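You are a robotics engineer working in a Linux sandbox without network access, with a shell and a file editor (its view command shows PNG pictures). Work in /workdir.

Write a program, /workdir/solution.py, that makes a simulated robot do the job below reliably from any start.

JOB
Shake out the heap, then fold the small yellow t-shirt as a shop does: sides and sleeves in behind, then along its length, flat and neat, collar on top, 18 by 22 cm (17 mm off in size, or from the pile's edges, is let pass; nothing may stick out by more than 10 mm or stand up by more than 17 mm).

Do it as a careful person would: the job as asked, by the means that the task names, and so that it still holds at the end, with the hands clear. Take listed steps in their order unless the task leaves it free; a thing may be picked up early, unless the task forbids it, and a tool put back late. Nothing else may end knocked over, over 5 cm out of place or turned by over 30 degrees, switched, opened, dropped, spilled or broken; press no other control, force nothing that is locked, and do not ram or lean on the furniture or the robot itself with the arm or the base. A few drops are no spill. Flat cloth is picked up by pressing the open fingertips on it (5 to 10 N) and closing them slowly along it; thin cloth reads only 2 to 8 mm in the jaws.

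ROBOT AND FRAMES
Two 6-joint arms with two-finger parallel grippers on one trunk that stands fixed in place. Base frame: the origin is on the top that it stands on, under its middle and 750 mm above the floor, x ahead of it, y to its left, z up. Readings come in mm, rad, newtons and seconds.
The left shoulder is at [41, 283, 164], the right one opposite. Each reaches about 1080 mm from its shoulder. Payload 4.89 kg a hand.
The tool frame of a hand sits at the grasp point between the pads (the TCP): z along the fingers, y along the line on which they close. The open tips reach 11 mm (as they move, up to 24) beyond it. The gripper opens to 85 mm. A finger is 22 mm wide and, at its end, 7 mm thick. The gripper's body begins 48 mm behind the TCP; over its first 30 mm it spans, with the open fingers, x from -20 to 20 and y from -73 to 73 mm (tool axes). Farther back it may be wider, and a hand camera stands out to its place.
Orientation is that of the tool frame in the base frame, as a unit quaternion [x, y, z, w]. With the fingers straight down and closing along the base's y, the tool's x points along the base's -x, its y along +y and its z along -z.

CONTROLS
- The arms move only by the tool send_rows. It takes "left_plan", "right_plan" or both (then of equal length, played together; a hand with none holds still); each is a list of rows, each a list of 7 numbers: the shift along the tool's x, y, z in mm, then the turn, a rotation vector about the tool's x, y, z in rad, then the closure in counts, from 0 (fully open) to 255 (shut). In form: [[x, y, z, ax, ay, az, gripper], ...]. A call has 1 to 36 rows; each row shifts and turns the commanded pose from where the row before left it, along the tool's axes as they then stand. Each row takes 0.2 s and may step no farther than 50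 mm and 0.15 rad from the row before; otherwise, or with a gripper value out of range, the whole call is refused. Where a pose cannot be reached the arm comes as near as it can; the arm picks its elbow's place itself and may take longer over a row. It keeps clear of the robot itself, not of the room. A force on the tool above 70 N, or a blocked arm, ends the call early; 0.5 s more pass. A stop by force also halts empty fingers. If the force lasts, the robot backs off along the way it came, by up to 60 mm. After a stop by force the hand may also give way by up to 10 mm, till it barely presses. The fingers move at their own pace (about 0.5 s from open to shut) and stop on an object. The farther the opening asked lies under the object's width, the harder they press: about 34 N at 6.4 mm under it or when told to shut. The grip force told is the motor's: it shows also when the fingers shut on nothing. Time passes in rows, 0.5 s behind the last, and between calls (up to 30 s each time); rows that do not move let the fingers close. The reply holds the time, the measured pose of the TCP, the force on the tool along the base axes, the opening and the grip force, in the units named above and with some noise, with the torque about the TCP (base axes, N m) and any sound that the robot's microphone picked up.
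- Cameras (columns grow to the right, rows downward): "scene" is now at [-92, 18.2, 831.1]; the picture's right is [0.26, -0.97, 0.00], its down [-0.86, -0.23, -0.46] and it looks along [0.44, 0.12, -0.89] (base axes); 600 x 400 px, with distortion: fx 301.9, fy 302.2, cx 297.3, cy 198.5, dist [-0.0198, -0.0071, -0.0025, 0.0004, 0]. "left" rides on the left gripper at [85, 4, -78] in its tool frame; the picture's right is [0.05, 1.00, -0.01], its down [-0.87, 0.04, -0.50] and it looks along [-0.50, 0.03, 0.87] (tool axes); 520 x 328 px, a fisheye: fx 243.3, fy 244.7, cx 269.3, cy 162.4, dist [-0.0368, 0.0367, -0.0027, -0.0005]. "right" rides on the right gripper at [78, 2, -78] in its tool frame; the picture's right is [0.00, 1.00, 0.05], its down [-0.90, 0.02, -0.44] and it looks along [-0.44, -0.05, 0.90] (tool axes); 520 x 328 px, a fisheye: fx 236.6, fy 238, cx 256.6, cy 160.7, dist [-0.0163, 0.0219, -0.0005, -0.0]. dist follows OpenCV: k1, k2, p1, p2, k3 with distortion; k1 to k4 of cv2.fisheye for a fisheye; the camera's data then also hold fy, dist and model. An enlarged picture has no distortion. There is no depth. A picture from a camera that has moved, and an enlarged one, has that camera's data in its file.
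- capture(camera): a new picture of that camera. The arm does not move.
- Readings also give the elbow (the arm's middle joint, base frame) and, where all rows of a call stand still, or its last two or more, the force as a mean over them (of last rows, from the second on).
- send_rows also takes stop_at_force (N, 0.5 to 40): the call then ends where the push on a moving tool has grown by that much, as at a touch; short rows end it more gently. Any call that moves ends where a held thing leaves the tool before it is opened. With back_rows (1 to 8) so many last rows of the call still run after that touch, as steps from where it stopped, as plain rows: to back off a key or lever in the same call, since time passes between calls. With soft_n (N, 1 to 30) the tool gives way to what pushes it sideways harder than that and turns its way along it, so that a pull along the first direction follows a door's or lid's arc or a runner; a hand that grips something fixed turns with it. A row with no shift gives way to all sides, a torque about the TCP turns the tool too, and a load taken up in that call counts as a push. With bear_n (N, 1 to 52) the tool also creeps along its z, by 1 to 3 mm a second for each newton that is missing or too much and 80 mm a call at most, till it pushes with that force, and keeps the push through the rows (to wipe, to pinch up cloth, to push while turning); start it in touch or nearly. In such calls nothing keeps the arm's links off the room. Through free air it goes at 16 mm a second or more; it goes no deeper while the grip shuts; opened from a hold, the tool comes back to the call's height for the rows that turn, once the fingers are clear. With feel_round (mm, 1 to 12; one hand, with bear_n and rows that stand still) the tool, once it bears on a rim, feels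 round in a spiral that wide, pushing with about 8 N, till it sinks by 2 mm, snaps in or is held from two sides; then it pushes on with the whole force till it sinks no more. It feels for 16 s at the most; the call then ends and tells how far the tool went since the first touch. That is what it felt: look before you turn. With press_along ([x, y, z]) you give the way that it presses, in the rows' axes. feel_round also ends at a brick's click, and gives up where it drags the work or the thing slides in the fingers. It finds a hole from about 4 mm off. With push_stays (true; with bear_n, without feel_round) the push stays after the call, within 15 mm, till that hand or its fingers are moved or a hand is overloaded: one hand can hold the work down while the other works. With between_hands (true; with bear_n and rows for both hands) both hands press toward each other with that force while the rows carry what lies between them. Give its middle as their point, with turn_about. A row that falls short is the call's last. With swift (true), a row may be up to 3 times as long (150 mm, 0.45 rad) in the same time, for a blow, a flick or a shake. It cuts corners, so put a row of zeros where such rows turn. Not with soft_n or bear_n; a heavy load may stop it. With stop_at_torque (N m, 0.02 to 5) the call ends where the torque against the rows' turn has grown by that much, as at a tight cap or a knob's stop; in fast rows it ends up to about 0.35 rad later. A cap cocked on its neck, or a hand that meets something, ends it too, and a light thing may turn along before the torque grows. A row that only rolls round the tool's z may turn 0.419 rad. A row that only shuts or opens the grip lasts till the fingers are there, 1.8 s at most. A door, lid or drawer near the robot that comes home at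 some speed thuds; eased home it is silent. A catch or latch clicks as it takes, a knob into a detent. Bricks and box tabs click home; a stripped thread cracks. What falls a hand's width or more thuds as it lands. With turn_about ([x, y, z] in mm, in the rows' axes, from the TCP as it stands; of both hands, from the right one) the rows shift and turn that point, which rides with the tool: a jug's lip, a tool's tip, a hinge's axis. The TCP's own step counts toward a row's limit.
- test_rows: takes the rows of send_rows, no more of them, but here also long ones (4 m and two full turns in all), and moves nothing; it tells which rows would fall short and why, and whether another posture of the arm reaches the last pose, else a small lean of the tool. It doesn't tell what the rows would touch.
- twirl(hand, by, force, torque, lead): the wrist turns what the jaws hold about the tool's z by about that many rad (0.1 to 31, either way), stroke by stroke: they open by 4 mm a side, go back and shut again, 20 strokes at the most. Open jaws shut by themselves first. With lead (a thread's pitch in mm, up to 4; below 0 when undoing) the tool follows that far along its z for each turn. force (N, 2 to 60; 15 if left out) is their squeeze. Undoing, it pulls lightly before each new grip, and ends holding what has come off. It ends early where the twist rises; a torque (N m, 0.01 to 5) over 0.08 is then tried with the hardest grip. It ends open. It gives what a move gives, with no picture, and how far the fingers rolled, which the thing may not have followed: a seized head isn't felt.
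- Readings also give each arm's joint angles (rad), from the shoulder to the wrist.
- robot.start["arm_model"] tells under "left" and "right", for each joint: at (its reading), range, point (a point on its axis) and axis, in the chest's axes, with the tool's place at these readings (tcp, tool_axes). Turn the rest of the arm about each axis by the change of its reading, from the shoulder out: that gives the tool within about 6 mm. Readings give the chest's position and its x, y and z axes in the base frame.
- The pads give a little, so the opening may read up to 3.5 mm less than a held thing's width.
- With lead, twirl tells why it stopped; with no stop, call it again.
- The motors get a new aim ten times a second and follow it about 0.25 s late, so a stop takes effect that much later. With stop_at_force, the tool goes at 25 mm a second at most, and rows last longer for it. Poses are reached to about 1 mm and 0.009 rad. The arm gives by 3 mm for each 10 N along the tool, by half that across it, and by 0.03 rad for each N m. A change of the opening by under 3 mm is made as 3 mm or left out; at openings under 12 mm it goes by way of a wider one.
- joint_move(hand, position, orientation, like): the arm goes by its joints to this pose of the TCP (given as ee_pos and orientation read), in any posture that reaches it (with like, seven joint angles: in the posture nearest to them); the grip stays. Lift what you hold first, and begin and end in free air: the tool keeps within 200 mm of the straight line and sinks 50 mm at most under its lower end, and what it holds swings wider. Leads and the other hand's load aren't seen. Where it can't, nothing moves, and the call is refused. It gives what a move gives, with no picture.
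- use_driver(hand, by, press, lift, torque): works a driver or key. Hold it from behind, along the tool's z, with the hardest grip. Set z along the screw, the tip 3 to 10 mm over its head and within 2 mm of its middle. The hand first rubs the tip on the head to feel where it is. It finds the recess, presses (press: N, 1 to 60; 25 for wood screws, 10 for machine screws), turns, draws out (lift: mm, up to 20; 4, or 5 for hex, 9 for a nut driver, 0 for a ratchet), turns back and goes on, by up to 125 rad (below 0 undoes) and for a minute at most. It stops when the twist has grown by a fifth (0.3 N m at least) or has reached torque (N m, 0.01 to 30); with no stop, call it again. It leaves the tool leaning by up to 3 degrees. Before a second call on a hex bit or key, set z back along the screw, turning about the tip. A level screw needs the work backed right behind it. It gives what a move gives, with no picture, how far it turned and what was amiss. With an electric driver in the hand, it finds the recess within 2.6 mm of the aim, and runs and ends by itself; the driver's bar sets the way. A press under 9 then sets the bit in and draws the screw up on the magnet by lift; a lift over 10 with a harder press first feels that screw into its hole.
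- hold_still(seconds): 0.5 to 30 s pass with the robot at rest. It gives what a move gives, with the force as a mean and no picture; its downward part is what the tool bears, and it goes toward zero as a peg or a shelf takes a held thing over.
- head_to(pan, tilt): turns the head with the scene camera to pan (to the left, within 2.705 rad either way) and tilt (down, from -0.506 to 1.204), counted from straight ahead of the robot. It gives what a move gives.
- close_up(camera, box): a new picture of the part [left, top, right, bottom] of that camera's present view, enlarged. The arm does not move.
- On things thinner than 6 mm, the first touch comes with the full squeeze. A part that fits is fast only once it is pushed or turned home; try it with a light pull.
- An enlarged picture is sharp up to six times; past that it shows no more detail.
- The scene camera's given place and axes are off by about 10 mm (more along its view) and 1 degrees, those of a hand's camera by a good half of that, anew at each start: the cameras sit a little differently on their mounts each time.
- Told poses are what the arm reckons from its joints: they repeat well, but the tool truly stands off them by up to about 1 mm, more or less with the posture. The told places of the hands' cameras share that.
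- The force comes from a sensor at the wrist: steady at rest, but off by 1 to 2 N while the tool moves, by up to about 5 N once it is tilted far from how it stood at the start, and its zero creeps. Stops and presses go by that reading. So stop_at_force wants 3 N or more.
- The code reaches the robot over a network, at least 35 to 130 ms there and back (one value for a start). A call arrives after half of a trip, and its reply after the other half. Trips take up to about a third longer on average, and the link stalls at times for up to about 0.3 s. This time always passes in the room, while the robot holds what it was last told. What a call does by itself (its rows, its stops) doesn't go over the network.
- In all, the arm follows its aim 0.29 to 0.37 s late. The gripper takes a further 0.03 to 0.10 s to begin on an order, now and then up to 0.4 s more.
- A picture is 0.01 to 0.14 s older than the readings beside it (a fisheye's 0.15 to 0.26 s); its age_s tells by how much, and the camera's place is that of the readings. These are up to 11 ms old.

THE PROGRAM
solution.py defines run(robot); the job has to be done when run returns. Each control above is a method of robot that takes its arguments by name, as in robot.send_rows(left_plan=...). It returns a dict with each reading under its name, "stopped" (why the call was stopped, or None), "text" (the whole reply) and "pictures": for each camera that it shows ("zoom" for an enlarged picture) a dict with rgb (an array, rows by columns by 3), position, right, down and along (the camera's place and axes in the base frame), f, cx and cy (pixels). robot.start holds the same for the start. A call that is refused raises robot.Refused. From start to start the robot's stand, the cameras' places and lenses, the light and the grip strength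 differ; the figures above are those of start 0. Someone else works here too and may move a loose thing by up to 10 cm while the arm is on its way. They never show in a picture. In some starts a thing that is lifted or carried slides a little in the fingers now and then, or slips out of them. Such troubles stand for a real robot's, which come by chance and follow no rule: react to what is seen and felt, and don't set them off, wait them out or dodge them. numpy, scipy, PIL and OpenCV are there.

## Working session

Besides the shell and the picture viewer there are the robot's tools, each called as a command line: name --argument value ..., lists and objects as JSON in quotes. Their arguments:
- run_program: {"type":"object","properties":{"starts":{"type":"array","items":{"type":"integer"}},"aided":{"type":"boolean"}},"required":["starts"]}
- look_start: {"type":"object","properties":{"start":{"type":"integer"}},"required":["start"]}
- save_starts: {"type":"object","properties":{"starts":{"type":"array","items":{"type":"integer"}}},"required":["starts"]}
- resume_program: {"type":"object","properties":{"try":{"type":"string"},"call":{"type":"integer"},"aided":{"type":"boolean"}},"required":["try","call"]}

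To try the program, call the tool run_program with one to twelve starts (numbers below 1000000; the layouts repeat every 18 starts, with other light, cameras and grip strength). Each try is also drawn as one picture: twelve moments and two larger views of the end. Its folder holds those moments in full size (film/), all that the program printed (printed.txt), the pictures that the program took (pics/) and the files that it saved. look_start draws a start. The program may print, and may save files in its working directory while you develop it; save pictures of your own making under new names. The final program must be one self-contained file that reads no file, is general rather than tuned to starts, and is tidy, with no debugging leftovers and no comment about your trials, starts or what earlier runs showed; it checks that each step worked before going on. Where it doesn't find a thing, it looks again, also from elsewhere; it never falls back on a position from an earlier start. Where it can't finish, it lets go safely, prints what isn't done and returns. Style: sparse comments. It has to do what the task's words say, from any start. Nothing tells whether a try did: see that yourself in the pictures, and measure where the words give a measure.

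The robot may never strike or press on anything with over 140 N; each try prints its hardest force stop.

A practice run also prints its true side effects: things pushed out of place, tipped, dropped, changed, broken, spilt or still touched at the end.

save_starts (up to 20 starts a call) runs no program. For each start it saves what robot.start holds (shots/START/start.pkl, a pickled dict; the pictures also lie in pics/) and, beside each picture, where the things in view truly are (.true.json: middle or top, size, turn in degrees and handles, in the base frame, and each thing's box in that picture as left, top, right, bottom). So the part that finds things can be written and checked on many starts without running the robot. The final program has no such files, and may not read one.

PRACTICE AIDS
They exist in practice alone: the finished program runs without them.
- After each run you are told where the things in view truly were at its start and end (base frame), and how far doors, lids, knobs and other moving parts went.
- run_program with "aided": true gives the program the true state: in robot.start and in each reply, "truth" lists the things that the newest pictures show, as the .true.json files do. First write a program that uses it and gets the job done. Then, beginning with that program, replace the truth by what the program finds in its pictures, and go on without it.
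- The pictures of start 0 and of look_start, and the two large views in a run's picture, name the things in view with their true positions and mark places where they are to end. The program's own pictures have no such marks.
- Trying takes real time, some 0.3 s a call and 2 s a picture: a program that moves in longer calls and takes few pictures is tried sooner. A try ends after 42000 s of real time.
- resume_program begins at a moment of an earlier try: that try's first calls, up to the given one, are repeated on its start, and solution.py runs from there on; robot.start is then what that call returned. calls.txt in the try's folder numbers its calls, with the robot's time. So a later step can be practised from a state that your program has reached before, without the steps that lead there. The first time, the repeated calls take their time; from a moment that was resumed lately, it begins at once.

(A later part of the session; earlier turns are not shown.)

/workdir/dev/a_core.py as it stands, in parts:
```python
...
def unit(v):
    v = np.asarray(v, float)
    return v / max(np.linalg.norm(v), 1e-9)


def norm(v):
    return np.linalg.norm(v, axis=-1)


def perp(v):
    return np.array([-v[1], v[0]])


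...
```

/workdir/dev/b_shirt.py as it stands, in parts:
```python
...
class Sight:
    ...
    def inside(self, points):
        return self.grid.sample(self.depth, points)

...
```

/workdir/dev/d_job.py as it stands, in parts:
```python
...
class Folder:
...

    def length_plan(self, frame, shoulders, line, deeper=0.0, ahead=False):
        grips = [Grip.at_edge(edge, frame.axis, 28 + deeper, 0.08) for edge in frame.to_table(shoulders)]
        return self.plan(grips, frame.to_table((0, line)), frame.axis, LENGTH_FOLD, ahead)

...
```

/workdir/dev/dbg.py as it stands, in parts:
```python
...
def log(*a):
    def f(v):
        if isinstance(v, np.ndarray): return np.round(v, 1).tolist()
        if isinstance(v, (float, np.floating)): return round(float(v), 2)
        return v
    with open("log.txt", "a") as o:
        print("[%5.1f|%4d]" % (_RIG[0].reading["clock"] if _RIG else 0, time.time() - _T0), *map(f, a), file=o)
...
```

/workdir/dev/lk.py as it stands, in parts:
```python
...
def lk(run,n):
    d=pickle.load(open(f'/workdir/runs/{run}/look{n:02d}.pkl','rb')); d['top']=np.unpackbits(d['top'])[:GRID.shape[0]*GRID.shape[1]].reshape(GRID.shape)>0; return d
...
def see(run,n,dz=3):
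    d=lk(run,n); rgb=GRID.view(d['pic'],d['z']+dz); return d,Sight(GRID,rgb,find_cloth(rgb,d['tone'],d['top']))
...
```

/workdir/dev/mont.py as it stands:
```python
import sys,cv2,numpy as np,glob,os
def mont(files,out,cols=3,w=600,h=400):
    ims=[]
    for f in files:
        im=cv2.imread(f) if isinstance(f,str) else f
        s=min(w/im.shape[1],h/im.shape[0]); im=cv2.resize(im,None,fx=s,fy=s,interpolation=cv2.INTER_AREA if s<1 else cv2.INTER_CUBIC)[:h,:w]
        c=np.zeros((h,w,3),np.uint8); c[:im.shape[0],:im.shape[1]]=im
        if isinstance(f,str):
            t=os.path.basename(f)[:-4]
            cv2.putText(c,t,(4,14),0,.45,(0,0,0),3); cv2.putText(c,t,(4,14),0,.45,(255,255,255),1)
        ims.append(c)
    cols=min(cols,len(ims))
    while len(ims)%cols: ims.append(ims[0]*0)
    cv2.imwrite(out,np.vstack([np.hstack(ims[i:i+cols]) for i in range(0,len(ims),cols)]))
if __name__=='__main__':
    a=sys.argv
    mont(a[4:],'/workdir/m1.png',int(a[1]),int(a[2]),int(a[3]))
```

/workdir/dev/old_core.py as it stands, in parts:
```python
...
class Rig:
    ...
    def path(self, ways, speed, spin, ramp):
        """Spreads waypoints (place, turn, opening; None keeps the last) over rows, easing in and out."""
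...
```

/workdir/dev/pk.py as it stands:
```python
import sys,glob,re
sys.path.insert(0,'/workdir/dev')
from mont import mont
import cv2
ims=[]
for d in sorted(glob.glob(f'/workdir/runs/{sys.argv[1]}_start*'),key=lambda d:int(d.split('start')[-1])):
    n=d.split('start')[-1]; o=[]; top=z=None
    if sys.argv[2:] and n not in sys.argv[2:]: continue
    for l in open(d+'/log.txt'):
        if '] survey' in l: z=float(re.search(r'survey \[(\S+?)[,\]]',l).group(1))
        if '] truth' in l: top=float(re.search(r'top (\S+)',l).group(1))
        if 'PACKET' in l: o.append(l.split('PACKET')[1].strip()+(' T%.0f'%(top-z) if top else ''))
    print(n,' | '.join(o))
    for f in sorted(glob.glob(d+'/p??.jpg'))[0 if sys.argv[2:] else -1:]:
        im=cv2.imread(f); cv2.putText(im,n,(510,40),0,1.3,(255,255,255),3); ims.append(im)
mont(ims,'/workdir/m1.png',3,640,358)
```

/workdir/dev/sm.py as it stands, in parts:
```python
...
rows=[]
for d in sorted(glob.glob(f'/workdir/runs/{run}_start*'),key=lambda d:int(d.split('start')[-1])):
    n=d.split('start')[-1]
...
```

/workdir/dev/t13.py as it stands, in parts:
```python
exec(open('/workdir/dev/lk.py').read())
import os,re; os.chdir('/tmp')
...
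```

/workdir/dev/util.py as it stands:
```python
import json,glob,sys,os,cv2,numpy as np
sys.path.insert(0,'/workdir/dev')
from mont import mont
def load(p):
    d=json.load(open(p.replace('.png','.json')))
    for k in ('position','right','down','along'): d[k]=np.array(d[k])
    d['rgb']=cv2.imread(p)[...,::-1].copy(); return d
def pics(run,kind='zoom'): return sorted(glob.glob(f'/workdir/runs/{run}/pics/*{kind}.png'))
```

run_program --starts '[18,19,20,21,22,23,24,25,28,31,32,35]' --aided true

```text
start 18: the program ran to its end; ended at 513 s after 276 calls; force stops 0; side effects: none; picture: runs/016_start18/film.png
truly, at the start (base frame, mm): small yellow t-shirt middle [333.0, 21.0, 22.0], its own corners (two of the hem, then the upper outer ends) [[409.0, 45.0, -8.0], [341.0, 18.0, -9.0], [262.0, 104.0, -9.0], [405.0, -40.0, -9.0]], the middle of its top edge [247.0, 22.0, -5.0], 21% lying open
truly, at the end (base frame, mm): small yellow t-shirt middle [421.0, -89.0, 2.0], its own corners (two of the hem, then the upper outer ends) [[494.0, -190.0, -3.0], [422.0, -204.0, 0.0], [440.0, -51.0, 1.0], [366.0, -136.0, 11.0]], the middle of its top edge [444.0, -178.0, 1.0], 26% lying open
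Done: the folded shirt measures 178 by 219 mm; cloth sticks out by 4 mm and stands up by 13 mm at most

start 19: the program ran to its end; ended at 467 s after 264 calls; force stops 1, the hardest at 84 N; side effects: none; picture: runs/016_start19/film.png
truly, at the start (base frame, mm): small yellow t-shirt middle [262.0, 23.0, 33.0], its own corners (two of the hem, then the upper outer ends) [[321.0, 12.0, -1.0], [270.0, 0.0, 11.0], [210.0, 85.0, -2.0], [273.0, -64.0, 3.0]], the middle of its top edge [184.0, 32.0, -1.0], 18% lying open
truly, at the end (base frame, mm): small yellow t-shirt middle [462.0, 141.0, 9.0], its own corners (two of the hem, then the upper outer ends) [[501.0, 256.0, 7.0], [538.0, 232.0, 5.0], [431.0, 193.0, 12.0], [440.0, 96.0, 15.0]], the middle of its top edge [507.0, 233.0, 7.0], 25% lying open
truly, parts that move: brown order carton back bottom flap turns from 90 (shut) to 0 (open) degrees: 0 at the start, 0 to 0 on the way, 0 at the end
Done: the folded shirt measures 170 by 212 mm; cloth sticks out by 6 mm and stands up by 13 mm at most

start 20: the program ran to its end; ended at 304 s after 163 calls; force stops 0; side effects: none; picture: runs/016_start20/film.png
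truly, at the start (base frame, mm): small yellow t-shirt middle [384.0, 10.0, 27.0], its own corners (two of the hem, then the upper outer ends) [[448.0, -37.0, -4.0], [387.0, 2.0, -4.0], [410.0, 117.0, -4.0], [376.0, -84.0, -4.0]], the middle of its top edge [335.0, 81.0, 0.0], 21% lying open
truly, at the end (base frame, mm): small yellow t-shirt middle [462.0, 38.0, 7.0], its own corners (two of the hem, then the upper outer ends) [[557.0, 122.0, 14.0], [584.0, 71.0, 9.0], [457.0, 104.0, 11.0], [421.0, 13.0, 2.0]], the middle of its top edge [545.0, 90.0, 10.0], 28% lying open
truly, parts that move: brown order carton front bottom flap turns from 90 (shut) to 0 (open) degrees: 0 at the start, 0 to 0 on the way, 0 at the end; brown order carton left bottom flap turns from 90 (shut) to 0 (open) degrees: 0 at the start, 0 to 0 on the way, 0 at the end
Done: the folded shirt measures 178 by 225 mm; cloth sticks out by 5 mm and stands up by 8 mm at most

start 21: the program ran to its end; ended at 232 s after 139 calls; force stops 0; side effects: none; picture: runs/016_start21/film.png
truly, at the start (base frame, mm): small yellow t-shirt middle [361.0, -33.0, 29.0], its own corners (two of the hem, then the upper outer ends) [[410.0, -25.0, -1.0], [398.0, -14.0, -1.0], [306.0, 44.0, -1.0], [446.0, -38.0, -1.0]], the middle of its top edge [346.0, -34.0, 3.0], 18% lying open
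truly, at the end (base frame, mm): small yellow t-shirt middle [357.0, -119.0, 9.0], its own corners (two of the hem, then the upper outer ends) [[438.0, -210.0, 9.0], [374.0, -236.0, 5.0], [413.0, -106.0, 16.0], [321.0, -155.0, 6.0]], the middle of its top edge [397.0, -206.0, 8.0], 27% lying open
Done: the folded shirt measures 182 by 219 mm; cloth sticks out by 3 mm and stands up by 13 mm at most

start 22: the program ran to its end; ended at 242 s after 140 calls; force stops 0; side effects: none; picture: runs/016_start22/film.png
truly, at the start (base frame, mm): small yellow t-shirt middle [380.0, -68.0, 33.0], its own corners (two of the hem, then the upper outer ends) [[361.0, 9.0, -2.0], [381.0, -71.0, 13.0], [313.0, -100.0, 23.0], [438.0, -88.0, -2.0]], the middle of its top edge [282.0, -81.0, 1.0], 15% lying open
truly, at the end (base frame, mm): small yellow t-shirt middle [371.0, 19.0, 8.0], its own corners (two of the hem, then the upper outer ends) [[295.0, 103.0, 15.0], [317.0, 122.0, 14.0], [306.0, 8.0, 10.0], [413.0, -11.0, 7.0]], the middle of its top edge [302.0, 84.0, 11.0], 27% lying open
Done: the folded shirt measures 180 by 218 mm; cloth sticks out by 5 mm and stands up by 13 mm at most

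start 23: the program ran to its end; ended at 508 s after 264 calls; force stops 0; side effects: none; picture: runs/016_start23/film.png
truly, at the start (base frame, mm): small yellow t-shirt middle [235.0, 4.0, 20.0], its own corners (two of the hem, then the upper outer ends) [[310.0, 58.0, -5.0], [235.0, 27.0, 24.0], [188.0, 110.0, -6.0], [282.0, -69.0, -6.0]], the middle of its top edge [147.0, 37.0, -1.0], 20% lying open
truly, at the end (base frame, mm): small yellow t-shirt middle [347.0, -112.0, 4.0], its own corners (two of the hem, then the upper outer ends) [[382.0, -229.0, 1.0], [316.0, -223.0, 6.0], [396.0, -86.0, 2.0], [288.0, -127.0, 7.0]], the middle of its top edge [334.0, -213.0, 2.0], 26% lying open
Done: the folded shirt measures 184 by 221 mm; cloth sticks out by 5 mm and stands up by 11 mm at most

start 24: the program ran to its end; ended at 1521 s after 795 calls; force stops 0; side effects: none; picture: runs/016_start24/film.png
truly, at the start (base frame, mm): small yellow t-shirt middle [352.0, 19.0, 24.0], its own corners (two of the hem, then the upper outer ends) [[292.0, -31.0, -6.0], [344.0, 19.0, -6.0], [451.0, -30.0, -7.0], [263.0, 49.0, -7.0]], the middle of its top edge [433.0, 51.0, -3.0], 20% lying open
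truly, at the end (base frame, mm): small yellow t-shirt middle [311.0, 65.0, 4.0], its own corners (two of the hem, then the upper outer ends) [[259.0, 156.0, 6.0], [312.0, 176.0, 6.0], [360.0, 62.0, 3.0], [349.0, 110.0, 6.0]], the middle of its top edge [282.0, 162.0, 5.0], 27% lying open
Not done: its front is not on top, the folded shirt measures 185 by 210 mm; cloth sticks out by 6 mm and stands up by 9 mm at most

start 25: the program ran to its end; ended at 827 s after 441 calls; force stops 0; side effects: none; picture: runs/016_start25/film.png
truly, at the start (base frame, mm): small yellow t-shirt middle [305.0, 3.0, 26.0], its own corners (two of the hem, then the upper outer ends) [[310.0, -102.0, -2.0], [311.0, -39.0, 5.0], [404.0, -86.0, -3.0], [229.0, 88.0, -3.0]], the middle of its top edge [390.0, -25.0, 4.0], 20% lying open
truly, at the end (base frame, mm): small yellow t-shirt middle [365.0, 152.0, 8.0], its own corners (two of the hem, then the upper outer ends) [[324.0, 258.0, 6.0], [386.0, 264.0, 2.0], [298.0, 172.0, 10.0], [395.0, 128.0, 5.0]], the middle of its top edge [355.0, 262.0, 4.0], 26% lying open
Done: the folded shirt measures 176 by 213 mm; cloth sticks out by 4 mm and stands up by 11 mm at most

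start 28: the program ran to its end; ended at 294 s after 154 calls; force stops 0; side effects: none; picture: runs/016_start28/film.png
truly, at the start (base frame, mm): small yellow t-shirt middle [280.0, 56.0, 22.0], its own corners (two of the hem, then the upper outer ends) [[238.0, 84.0, -2.0], [215.0, 54.0, -2.0], [261.0, -51.0, -2.0], [187.0, 127.0, -2.0]], the middle of its top edge [313.0, 16.0, -2.0], 21% lying open
truly, at the end (base frame, mm): small yellow t-shirt middle [493.0, 193.0, 8.0], its own corners (two of the hem, then the upper outer ends) [[532.0, 303.0, 12.0], [573.0, 274.0, 11.0], [452.0, 245.0, 12.0], [544.0, 166.0, 5.0]], the middle of its top edge [550.0, 279.0, 10.0], 27% lying open
Done: the folded shirt measures 176 by 218 mm; cloth sticks out by 4 mm and stands up by 8 mm at most

start 31: the program ran to its end; ended at 264 s after 146 calls; force stops 0; side effects: none; picture: runs/016_start31/film.png
truly, at the start (base frame, mm): small yellow t-shirt middle [253.0, 15.0, 19.0], its own corners (two of the hem, then the upper outer ends) [[191.0, 31.0, -3.0], [259.0, 7.0, 18.0], [202.0, -96.0, -3.0], [257.0, 146.0, -3.0]], the middle of its top edge [304.0, -63.0, -3.0], 24% lying open
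truly, at the end (base frame, mm): small yellow t-shirt middle [334.0, 35.0, 7.0], its own corners (two of the hem, then the upper outer ends) [[278.0, -73.0, 7.0], [253.0, -44.0, 11.0], [368.0, -3.0, 10.0], [283.0, 53.0, 9.0]], the middle of its top edge [269.0, -37.0, 11.0], 27% lying open
Done: the folded shirt measures 176 by 223 mm; cloth sticks out by 3 mm and stands up by 10 mm at most

start 32: the program ran to its end; ended at 469 s after 272 calls; force stops 0; side effects: none; picture: runs/016_start32/film.png
truly, at the start (base frame, mm): small yellow t-shirt middle [256.0, -21.0, 32.0], its own corners (two of the hem, then the upper outer ends) [[314.0, -75.0, 1.0], [258.0, -29.0, 1.0], [294.0, 82.0, 1.0], [238.0, -114.0, 1.0]], the middle of its top edge [215.0, 55.0, 5.0], 21% lying open
truly, at the end (base frame, mm): small yellow t-shirt middle [472.0, 99.0, 11.0], its own corners (two of the hem, then the upper outer ends) [[544.0, 189.0, 10.0], [573.0, 151.0, 17.0], [446.0, 164.0, 14.0], [466.0, 82.0, 6.0]], the middle of its top edge [548.0, 164.0, 6.0], 26% lying open
truly, parts that move: brown order carton right top flap turns from 90 (shut) to 0 (open) degrees: -0 at the start, -0 to -0 on the way, -0 at the end; brown order carton back top flap turns from 90 (shut) to 0 (open) degrees: 0 at the start, 0 to 0 on the way, 0 at the end; brown order carton right wall turns from 90 (shut) to 0 (open) degrees: 2 at the start, 2 to 2 on the way, 2 at the end; brown order carton back wall turns from 90 (shut) to 0 (open) degrees: 178 at the start, 178 to 178 on the way, 178 at the end; brown order carton right bottom flap turns from 90 (shut) to 0 (open) degrees: -0 at the start, -0 to -0 on the way, -0 at the end; brown order carton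 back bottom flap turns from 90 (shut) to 0 (open) degrees: 0 at the start, 0 to 0 on the way, 0 at the end
Done: the folded shirt measures 170 by 213 mm; cloth sticks out by 3 mm and stands up by 9 mm at most

start 35: the program ran to its end; ended at 712 s after 370 calls; force stops 0; side effects: none; picture: runs/016_start35/film.png
truly, at the start (base frame, mm): small yellow t-shirt middle [256.0, 54.0, 27.0], its own corners (two of the hem, then the upper outer ends) [[188.0, 95.0, -4.0], [252.0, 61.0, -4.0], [241.0, -55.0, -4.0], [254.0, 148.0, -4.0]], the middle of its top edge [312.0, -12.0, 0.0], 20% lying open
truly, at the end (base frame, mm): small yellow t-shirt middle [328.0, 35.0, 6.0], its own corners (two of the hem, then the upper outer ends) [[272.0, -67.0, 7.0], [245.0, -34.0, 6.0], [316.0, 71.0, 4.0], [274.0, 51.0, 10.0]], the middle of its top edge [268.0, -47.0, 1.0], 26% lying open
truly, parts that move: brown order carton back bottom flap turns from 90 (shut) to 0 (open) degrees: 0 at the start, 0 to 0 on the way, 0 at the end
Done: the folded shirt measures 172 by 208 mm; cloth sticks out by 6 mm and stands up by 10 mm at most
```

```bash
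cd /workdir; python dev/sm.py 016 0 | sed 's/ w[0-9./]*//g; s/corner/c/g; s/shoulder/sh/g' | cut -c1-1100; python dev/pk.py 016; grep FLAWS runs/016_*/log.txt | grep -v "\[\] \[\]" | cut -c1-200
```

```text
18 snap:0,side:1,pat:1,redo:True |1tip |2ends |3c,yoke,1 F0 |4c,neck,1 F0 |5c,sh,1 F0 |6hem,yoke,1 F1652 L1,True |7fold0.4 |8fold0.3 |9tip |10ends |11c,yoke,1 F673 |12hem,yoke,1 F0 L-1,True |13fold0.7 |14fold0.4 [503.9|4157] 
19 snap:0,side:1,pat:0,redo:True |1tip |2ends |3c,yoke,1 F145 |4hem,yoke,1 F0 L-1,True |5fold0.7 |6fold0.5 !the left hand holds no cloth [] |7fold0.4 |8tip |9tip |10ends !stopped in row 8 (left hand): the for |11ends |12c,yoke,1 F982 |13hem,yoke,1 F0 L-1,True |14fold0.7 |15fold0.0 [459.1|3956] 
20 snap:0,side:1,pat:0,redo:False |1tip |2ends |3c,yoke,1 F463 |4hem,yoke,1 F0 L-1,True |5cuff,neck,-1 F1672 |6hem,yoke,1 F0 L-1,True |7cuff,neck,-1 astray 168.0 F0 |8c,yoke,1 F404 |9hem,yoke,1 F0 L-1,True |10fold0.7 |11fold0.6 [295.5|2872] 
21 snap:0,side:1,pat:0,redo:False |1tip |2ends |3c,yoke,1 F0 |4c,sh,1 F0 |5hem,yoke,1 F1384 L1,True |6fold0.4 |7fold0.5 [223.9|2201] 
22 snap:0,side:1,pat:0,redo:False |1tip |2ends |3c,yoke,1 F1878 |4hem,yoke,1 F0 L-1,True |5fold0.7 |6fold0.4 [233.4|1957] 
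23 snap:0,side:1,pat:1,redo:True |1tip |2ends |3c,cuff,1 F0 |4hem,yoke,1 F0 L-1,True |5fold0.7 |6fold0.4 |7tip |8tip |9ends |10c,cuff,1 F1120 |11hem,yoke,1 F0 L-1,True |12fold0.7 |13fold0.4 [497.8|4214] 
24 snap:0,side:1,pat:0,redo:False |1tip |2c,yoke,1 F0 |3c,sh,1 |4c,neck,1 !the left hand holds no cloth ["stoppe |5tip |6ends |7c,yoke,1 F0 |8ends |9c,neck,1 F0 |10c,yoke,1 F0 |11ends |12ends |13ends |14tip |15ends |16c,cuff,1 F1203 |17hem,yoke,1 F0 L-1,True |18fold0.7 |19fold0.4 |20tip |21tip |22ends |23c,yoke,1 F0 |24ends |25c,sh,1 F0 |26ends !the right hand holds no cloth ["stopp |27tip |28ends !stopped in row 12 (left hand): the he |29tip |30tip |31c,cuff,-1 F0 |32c,yoke,1 F0 |33hem,yoke,1 F0 L1,False |34c,sh,1 F0 |35hem,yoke,1 F410 L1,True |36fold0.4 |37fold0.7 !the left hand holds no cloth [] |38fold0.7 |39tip |40tip |41ends |42c,yoke,1 F0 |43ends |44c,sh,1 F0 |45hem,yoke,1 F0 L1,False |46c,yoke,1 F0 |47hem,yoke,1 F1276 L1,True |48cuff,neck,-1 F0 |49c,sh,1 F0 |50hem,yoke,1 F0 L-1,True |51c,yoke,1 F0 |52cuff,neck,-1 F0 |53c,sh,1 F0 |54hem,yoke,1 F691 L1,True |55fold0.7 |56fold0.5 [1511.9|12456
25 snap:0,side:1,pat:1,redo:True |1tip |2c,cuff,-1 F0 |3c,yoke,1 F0 |4c,sh,1 F964 |5hem,yoke,1 F0 L-1,True |6fold0.8 |7fold0.0 |8tip |9ends |10c,yoke,1 F0 |11c,sh,1 F1091 |12hem,yoke,1 F0 L-1,True |13cuff,neck,-1 !the left hand holds no cloth [] |14cuff,neck,-1 !the left hand holds no cloth [] |15cuff,neck,-1 !the left hand holds no cloth [] |16cuff,neck,-1 !the left hand holds no cloth [] |17cuff,neck,-1 F1907 |18c,yoke,1 F1211 |19hem,yoke,1 F0 L-1,True |20cuff,neck,-1 F1372 |21c,sh,1 F870 |22hem,yoke,1 F0 L-1,True |23cuff,neck,-1 F1630 |24hem,yoke,1 F0 L-1,True |25c,yoke,1 F980 |26cuff,neck,-1 F0 |27hem,yoke,1 F0 L-1,True |28fold0.8 |29fold0.0 [817.8|8230] 
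28 snap:0,side:1,pat:1,redo:False |1tip |2c,yoke,1 |3c,c,-1 F0 |4hem,yoke,1 F0 L-1,True |5cuff,neck,-1 F0 |6hem,yoke,1 F0 L-1,True |7fold0.7 |8fold0.0 !the left hand holds no cloth [] |9fold0.0 [285.3|2588] 
31 snap:0,side:1,pat:1,redo:False |1tip |2ends |3c,yoke,1 F0 |4c,sh,1 F867 |5hem,yoke,1 F0 L-1,True |6fold0.8 |7fold0.3 [255.6|2199] 
32 snap:0,side:1,pat:0,redo:True |1tip |2ends |3ends |4c,yoke,1 F1253 |5hem,yoke,1 F0 L-1,True |6fold0.7 |7fold0.3 |8tip |9tip |10tip |11ends |12c,sh,1 F783 |13hem,yoke,1 F0 L-1,True |14fold0.7 |15fold0.3 [460.5|4157] 
35 snap:0,side:1,pat:0,redo:False |1tip |2ends |3c,neck,1 |4cuff,neck,-1 F0 |5c,yoke,1 F979 |6hem,yoke,1 F0 L-1,True |7fold0.7 |8fold0.2 |9tip |10ends |11ends |12ends |13ends |14ends |15ends |16ends |17ends |18c,cuff,-1 F763 |19c,yoke,1 F0 |20c,sh,1 F718 |21hem,yoke,1 F0 L-1,True |22fold0.8 |23fold0.3 [703.6|7435] 
18 181x213 (185x219) jut 5 rise 15 T32 | 181x212 (186x218) jut 5 rise 13 T30 | 182x212 (185x219) jut 5 rise 14 T30 | 177x221 (182x226) jut 3 rise 16 T37 | 176x218 (183x225) jut 5 rise 14 T34 | 178x219 (184x223) jut 4 rise 13 T33
19 182x213 (191x222) jut 8 rise 12 T32 | 183x214 (190x221) jut 6 rise 12 T31 | 183x214 (190x222) jut 5 rise 11 T31 | 173x213 (178x222) jut 5 rise 17 T35 | 170x209 (176x218) jut 6 rise 14 T35 | 170x212 (175x222) jut 6 rise 13 T35
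20 178x225 (184x232) jut 5 rise 8 T37
21 182x217 (185x220) jut 2 rise 15 T37 | 182x218 (186x221) jut 2 rise 14 T33 | 182x219 (186x223) jut 3 rise 13 T32
22 176x216 (183x221) jut 4 rise 13 T32 | 178x219 (184x225) jut 6 rise 13 T30 | 180x218 (184x225) jut 5 rise 13 T29
23 198x209 (202x220) jut 9 rise 23 T46 | 199x209 (202x221) jut 10 rise 16 T44 | 198x208 (202x223) jut 11 rise 20 T44 | 184x218 (188x223) jut 4 rise 15 T40 | 183x219 (188x222) jut 3 rise 14 T37 | 184x221 (190x226) jut 5 rise 11 T33
24 188x212 (206x224) jut 11 rise 11 T31 | 188x212 (207x225) jut 11 rise 11 T30 | 188x214 (207x226) jut 12 rise 11 T30 | 182x221 (189x225) jut 5 rise 17 T33 | 182x222 (189x226) jut 5 rise 17 T32 | 183x223 (190x227) jut 5 rise 16 T32 | 183x210 (187x218) jut 6 rise 13 T36 | 184x209 (187x218) jut 6 rise 11 T31 | 185x210 (188x218) jut 6 rise 9 T31
25 172x218 (175x225) jut 6 rise 11 T32 | 173x218 (175x227) jut 7 rise 10 T32 | 172x218 (177x226) jut 7 rise 8 T31 | 179x215 (183x217) jut 3 rise 20 T45 | 179x215 (183x217) jut 3 rise 12 T33 | 176x213 (183x217) jut 4 rise 11 T30
28 176x219 (177x225) jut 4 rise 16 T39 | 176x218 (177x223) jut 4 rise 8 T34
31 175x223 (181x225) jut 3 rise 11 T35 | 176x223 (182x224) jut 3 rise 10 T27 | 176x223 (182x226) jut 3 rise 10 T27
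32 178x216 (182x219) jut 2 rise 14 T30 | 178x216 (182x219) jut 3 rise 10 T28 | 178x216 (182x220) jut 3 rise 11 T27 | 170x213 (173x217) jut 3 rise 12 T30 | 170x212 (173x217) jut 3 rise 10 T30 | 170x213 (173x218) jut 3 rise 9 T29
35 170x206 (173x216) jut 8 rise 11 T32 | 170x206 (174x214) jut 6 rise 12 T32 | 166x202 (172x214) jut 10 rise 13 T32 | 171x209 (174x217) jut 6 rise 12 T29 | 172x208 (176x217) jut 6 rise 10 T29 | 172x208 (175x217) jut 6 rise 10 T28
runs/016_start23/log.txt:[237.0|2172] FLAWS ['its size is off', 'cloth sticks out', 'cloth stands up'] ['its size is off', 'cloth sticks out', 'cloth stands up']
runs/016_start24/log.txt:[536.3|5600] FLAWS ['its size is off', 'cloth sticks out', 'its front is not on top'] ['its size is off', 'cloth sticks out', 'its front is not on top']
runs/016_start24/log.txt:[1034.8|9815] FLAWS ['cloth stands up', 'its front is not on top'] ['its front is not on top']
runs/016_start24/log.txt:[1511.9|12456] FLAWS ['its front is not on top'] ['its front is not on top']
runs/016_start35/log.txt:[265.5|2578] FLAWS ['its size is off', 'cloth sticks out'] ['its size is off']
```

View /workdir/m1.png

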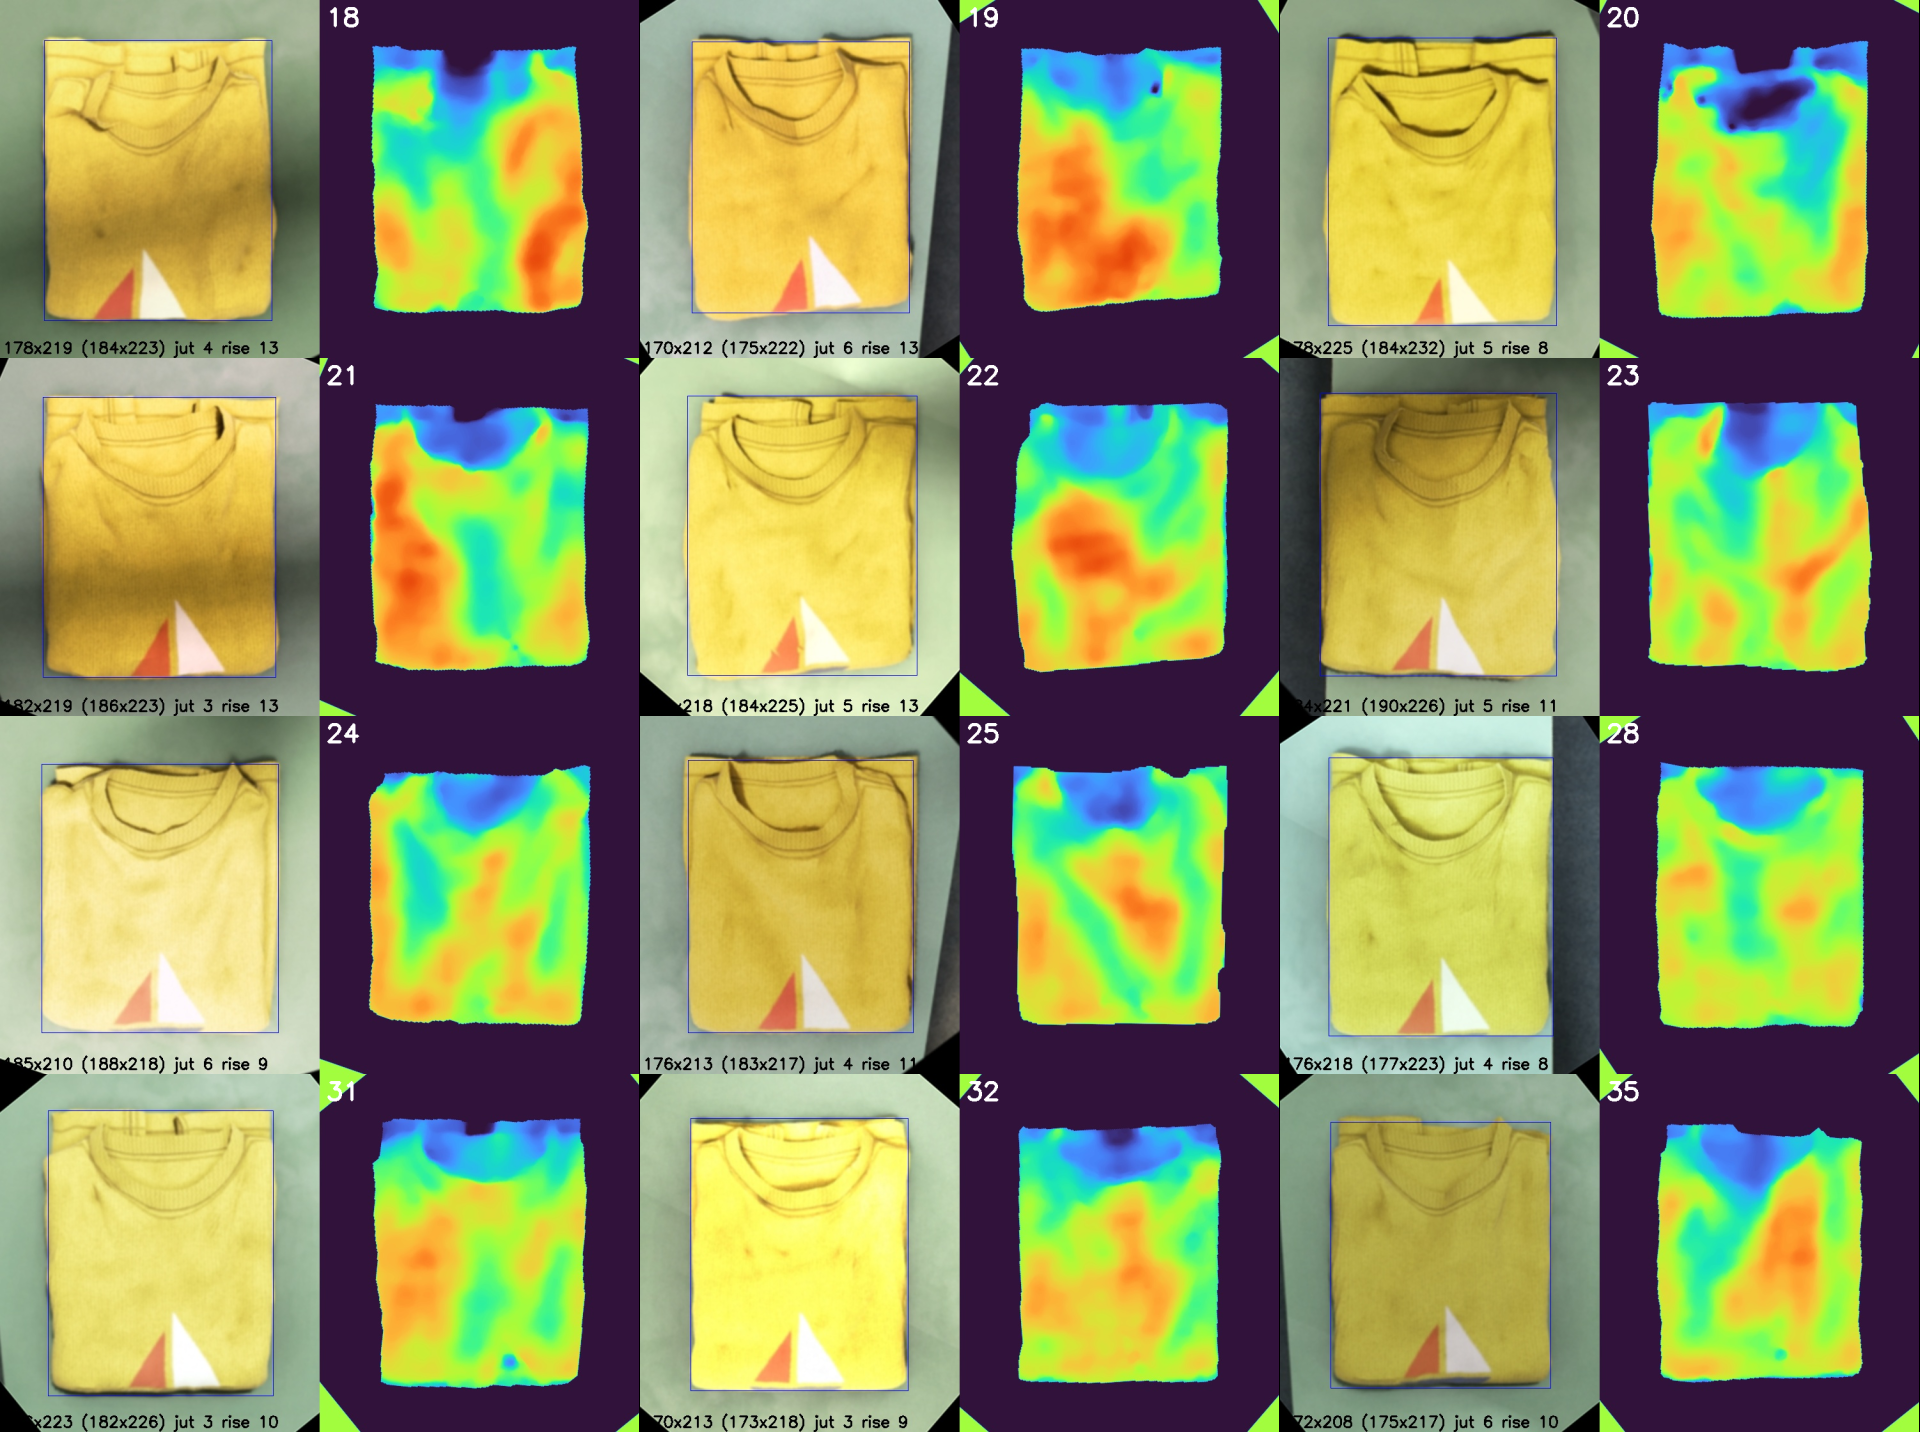

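```bash
cd /workdir; grep -v truth runs/016_start19/log.txt | cut -c1-330 | grep -B5 -A6 -i "SETBACK.*force"; grep -h "\] pinched" runs/016*/log.txt runs/013*/log.txt | python -c "
import sys,re,numpy as np
F=[abs(float(f)) for l in sys.stdin for f in re.findall(r'F\[\S+ \S+ (\S+)\]',l)]
print(len(F),sorted(F)[-25:])"; python dev/sm.py 016 190 24 > /dev/null
```

```text
[277.9|2569] holds 0.6 ends; 0.6 ends; 0.6 ends; 0.6 ends; 0.6 ends;
[277.9|2569] ACT 10 ends [316.0, 278.0] [114.0, -120.0]
[280.7|2572] astray 0.0
[284.4|2592] down l [318.7, 285.3, 21.2] F[-0.3, -0.2, -0.3] w39.2 r [116.3, -115.2, 23.4] F[-0.6, 0.4, 2.6] w39.9 stopped in row 7 (right hand): the force
[286.7|2623] pinched l [317.4, 281.7, 20.9] F[-0.2, -0.3, 0.2] w3.5 r [115.2, -118.6, 25.2] F[0.6, -0.1, 2.6] w3.8 stopped in row 8 (left hand): the force 
[286.7|2623] SETBACK stopped in row 8 (left hand): the force on the tool passed its limit at 84 N (the readings are from after the stop); the commanded pose is now the measured one ['stops so far: 1, the hardest at 84 N', 'stopped in row 8 (left hand): the force on the tool passed its limit at 84 N (the readings are from after t
[294.6|2700] look 0 0.5 454.38
[294.6|2700] holds 0.6 ends; 0.6 ends; 0.3 corner-neck-1; 0.1 tip; 0.1 tip;
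[294.6|2700] ACT 11 ends [310.0, 270.0] [316.0, -130.0]
[296.8|2702] astray 0.0
[300.2|2716] down l [310.5, 270.3, 24.1] F[-0.9, -0.3, 0.6] w39.9 r [316.2, -124.8, 22.0] F[-0.6, -0.1, 2.3] w39.9 
[302.5|2747] pinched l [310.8, 265.3, 24.4] F[-0.6, 1.5, 6.8] w4.9 r [316.2, -129.1, 22.9] F[-4.5, 1.3, 16.4] w2.8 
576 [11.4, 11.5, 11.6, 12.0, 12.1, 12.2, 12.4, 13.0, 13.3, 13.4, 13.4, 13.7, 13.7, 14.3, 16.1, 16.4, 16.5, 17.3, 17.7, 19.2, 20.4, 20.9, 24.5, 25.4, 28.9]
```

View /workdir/m1.png

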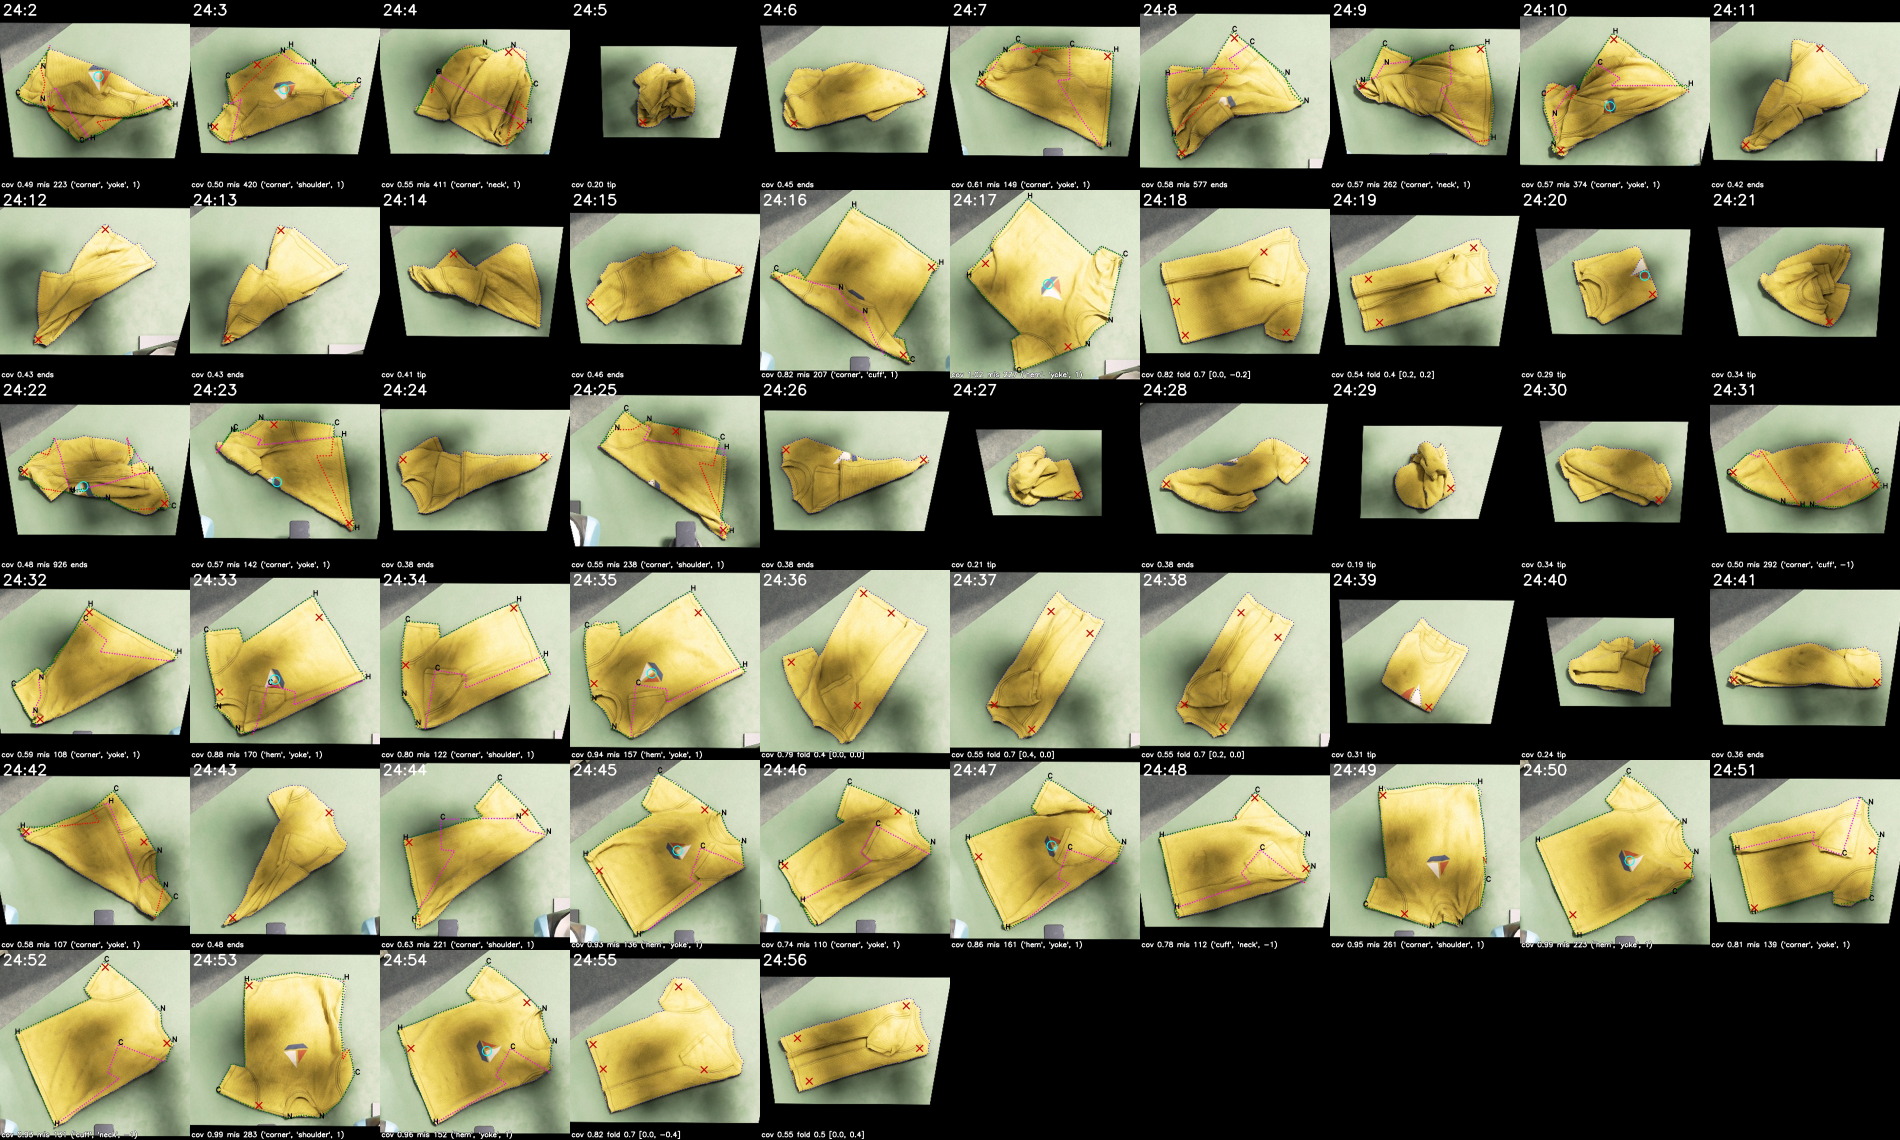

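```bash
cd /workdir; cat > dev/t15.py <<'EOF'
exec(open('/workdir/dev/lk.py').read())
import os,re; os.chdir('/tmp'); R=[]
for run in sys.argv[1:]:
  for d in sorted(glob.glob(f'/workdir/runs/{run}_start*')):
    k=0
    for l in open(d+'/log.txt'):
        if '] survey' in l: z=float(re.search(r'survey \[(\S+?)[,\]]',l).group(1))
        if '] look' in l: k+=1
        if '] PACKET' in l: k+=1
        if '] strip' in l and last.startswith('strip'): k+=1
        if '] ACT' in l: act=l; spots=np.array([[float(a),float(b)] for a,b in re.findall(r'\[(-?[\d.]+), (-?[\d.]+)\]',l)])
        if '] down' in l: down=l
        if '] pinched' in l and ' fold ' not in act:
            _,s=see(os.path.basename(d),k)
            along=unit(spots[0]-(spots[1] if len(spots)==2 else s.middle))
            for (x,y,zz,F,w),(z0,) in zip(re.findall(r'[lr] \[(\S+), (\S+), (\S+)\] F\[\S+ \S+ (\S+)\] w([\d.]+)',l),[(m,) for m in re.findall(r'[lr] \[\S+, \S+, (\S+)\] F',down)]):
                if float(zz)>100: continue
                sp=spots[norm(spots-(float(x),float(y))).argmin()]
                ins=sorted(s.inside(np.array([sp+22*perp(along),sp-22*perp(along)])))
                R.append((float(F),d[-11:],act.split('ACT')[1][:22],np.round(ins).tolist(),'z0 %.1f z1 %.1f'%(float(z0)-24-z,float(zz)-24-z),w,'STOP' if 'stopped' in l else '','touch' if 'stopped' in down else ''))
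        if '] truth' not in l: last=l[l.find(']')+2:]
R.sort(key=lambda r:-r[0]-100*bool(r[6]))
for r in R[:26]: print(*r)
import collections
G=collections.defaultdict(list)
for r in R: G[sum(v>0 for v in r[3])].append(r[0])
for k in G: print(k,len(G[k]),np.percentile(G[k],[10,50,90,100]))
EOF
python dev/t15.py 013 016; python dev/sm.py 016 190 25 35 > /dev/null
```

```text
5.8 /013_start8  2 ends [290.0, 228.0] [-1.0, 1.0] z0 1.5 z1 2.7 4.0 STOP touch
2.6 016_start19  10 ends [316.0, 278.0 [-7.0, 13.0] z0 3.0 z1 4.8 3.8 STOP touch
2.5 /013_start8  2 ends [290.0, 228.0] [-8.0, -5.0] z0 4.6 z1 0.5 3.1 STOP touch
0.2 016_start19  10 ends [316.0, 278.0 [-7.0, -6.0] z0 0.8 z1 0.5 3.5 STOP touch
28.9 016_start24  44 ('corner', 'should [3.0, 19.0] z0 2.5 z1 2.5 3.5  
25.4 016_start18  10 ends [192.0, 164.0 [-8.0, 5.0] z0 2.2 z1 3.5 4.4  touch
20.9 013_start14  1 tip [236.0, -124.0] [-2.0, -1.0] z0 1.7 z1 1.2 3.7  
20.4 016_start25  9 ends [388.0, 184.0] [-5.0, 11.0] z0 0.8 z1 1.9 2.5  touch
19.2 016_start20  6 ('hem', 'yoke', 1)  [18.0, 18.0] z0 1.8 z1 2.1 3.2  
17.3 016_start21  3 ('corner', 'yoke',  [7.0, 22.0] z0 1.6 z1 2.1 3.6  
16.5 016_start25  5 ('hem', 'yoke', 1)  [17.0, 21.0] z0 3.5 z1 4.4 3.2  
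16.4 016_start19  11 ends [310.0, 270.0 [-6.0, 12.0] z0 1.6 z1 2.5 2.8  
14.3 016_start20  9 ('hem', 'yoke', 1)  [3.0, 21.0] z0 -0.1 z1 1.5 3.6  
13.7 016_start18  12 ('hem', 'yoke', 1) [7.0, 20.0] z0 0.6 z1 2.2 3.7  
13.7 016_start24  26 ends [374.0, 108.0 [-5.0, 9.0] z0 0.7 z1 2.1 3.5  touch
13.4 016_start25  10 ('corner', 'yoke', [6.0, 21.0] z0 2.1 z1 2.2 3.2  
13.4 016_start28  5 ('cuff', 'neck', -1 [-8.0, 7.0] z0 2.4 z1 3.7 2.8  
13.3 016_start24  42 ('corner', 'yoke', [3.0, 27.0] z0 2.7 z1 2.6 4.7  
13.0 016_start35  6 ('hem', 'yoke', 1)  [16.0, 20.0] z0 1.0 z1 2.4 3.0  
12.4 /013_start5  2 ends [356.0, 228.0] [-2.0, 1.0] z0 0.9 z1 1.9 2.4  touch
12.1 016_start18  5 ('corner', 'shoulde [6.0, 22.0] z0 0.8 z1 2.5 4.1  
12.0 /013_start5  1 tip [190.0, 112.0]
 [-7.0, 6.0] z0 2.5 z1 3.6 2.4  
11.6 016_start35  10 ends [290.0, 326.0 [-7.0, 5.0] z0 5.0 z1 5.6 3.4  touch
11.5 /013_start1  4 ('corner', 'yoke',  [-7.0, 13.0] z0 2.2 z1 4.0 7.3  
11.4 /013_start4  4 ('hem', 'yoke', 1)  [10.0, 18.0] z0 0.6 z1 2.5 3.2  
11.2 /013_start2  5 ('hem', 'yoke', 1)  [5.0, 21.0] z0 2.2 z1 3.4 4.2  
1 194 [ 5.   7.5  9.9 25.4]
0 59 [ 2.8  7.2  9.  20.9]
2 139 [ 4.5  7.3 10.3 28.9]
```

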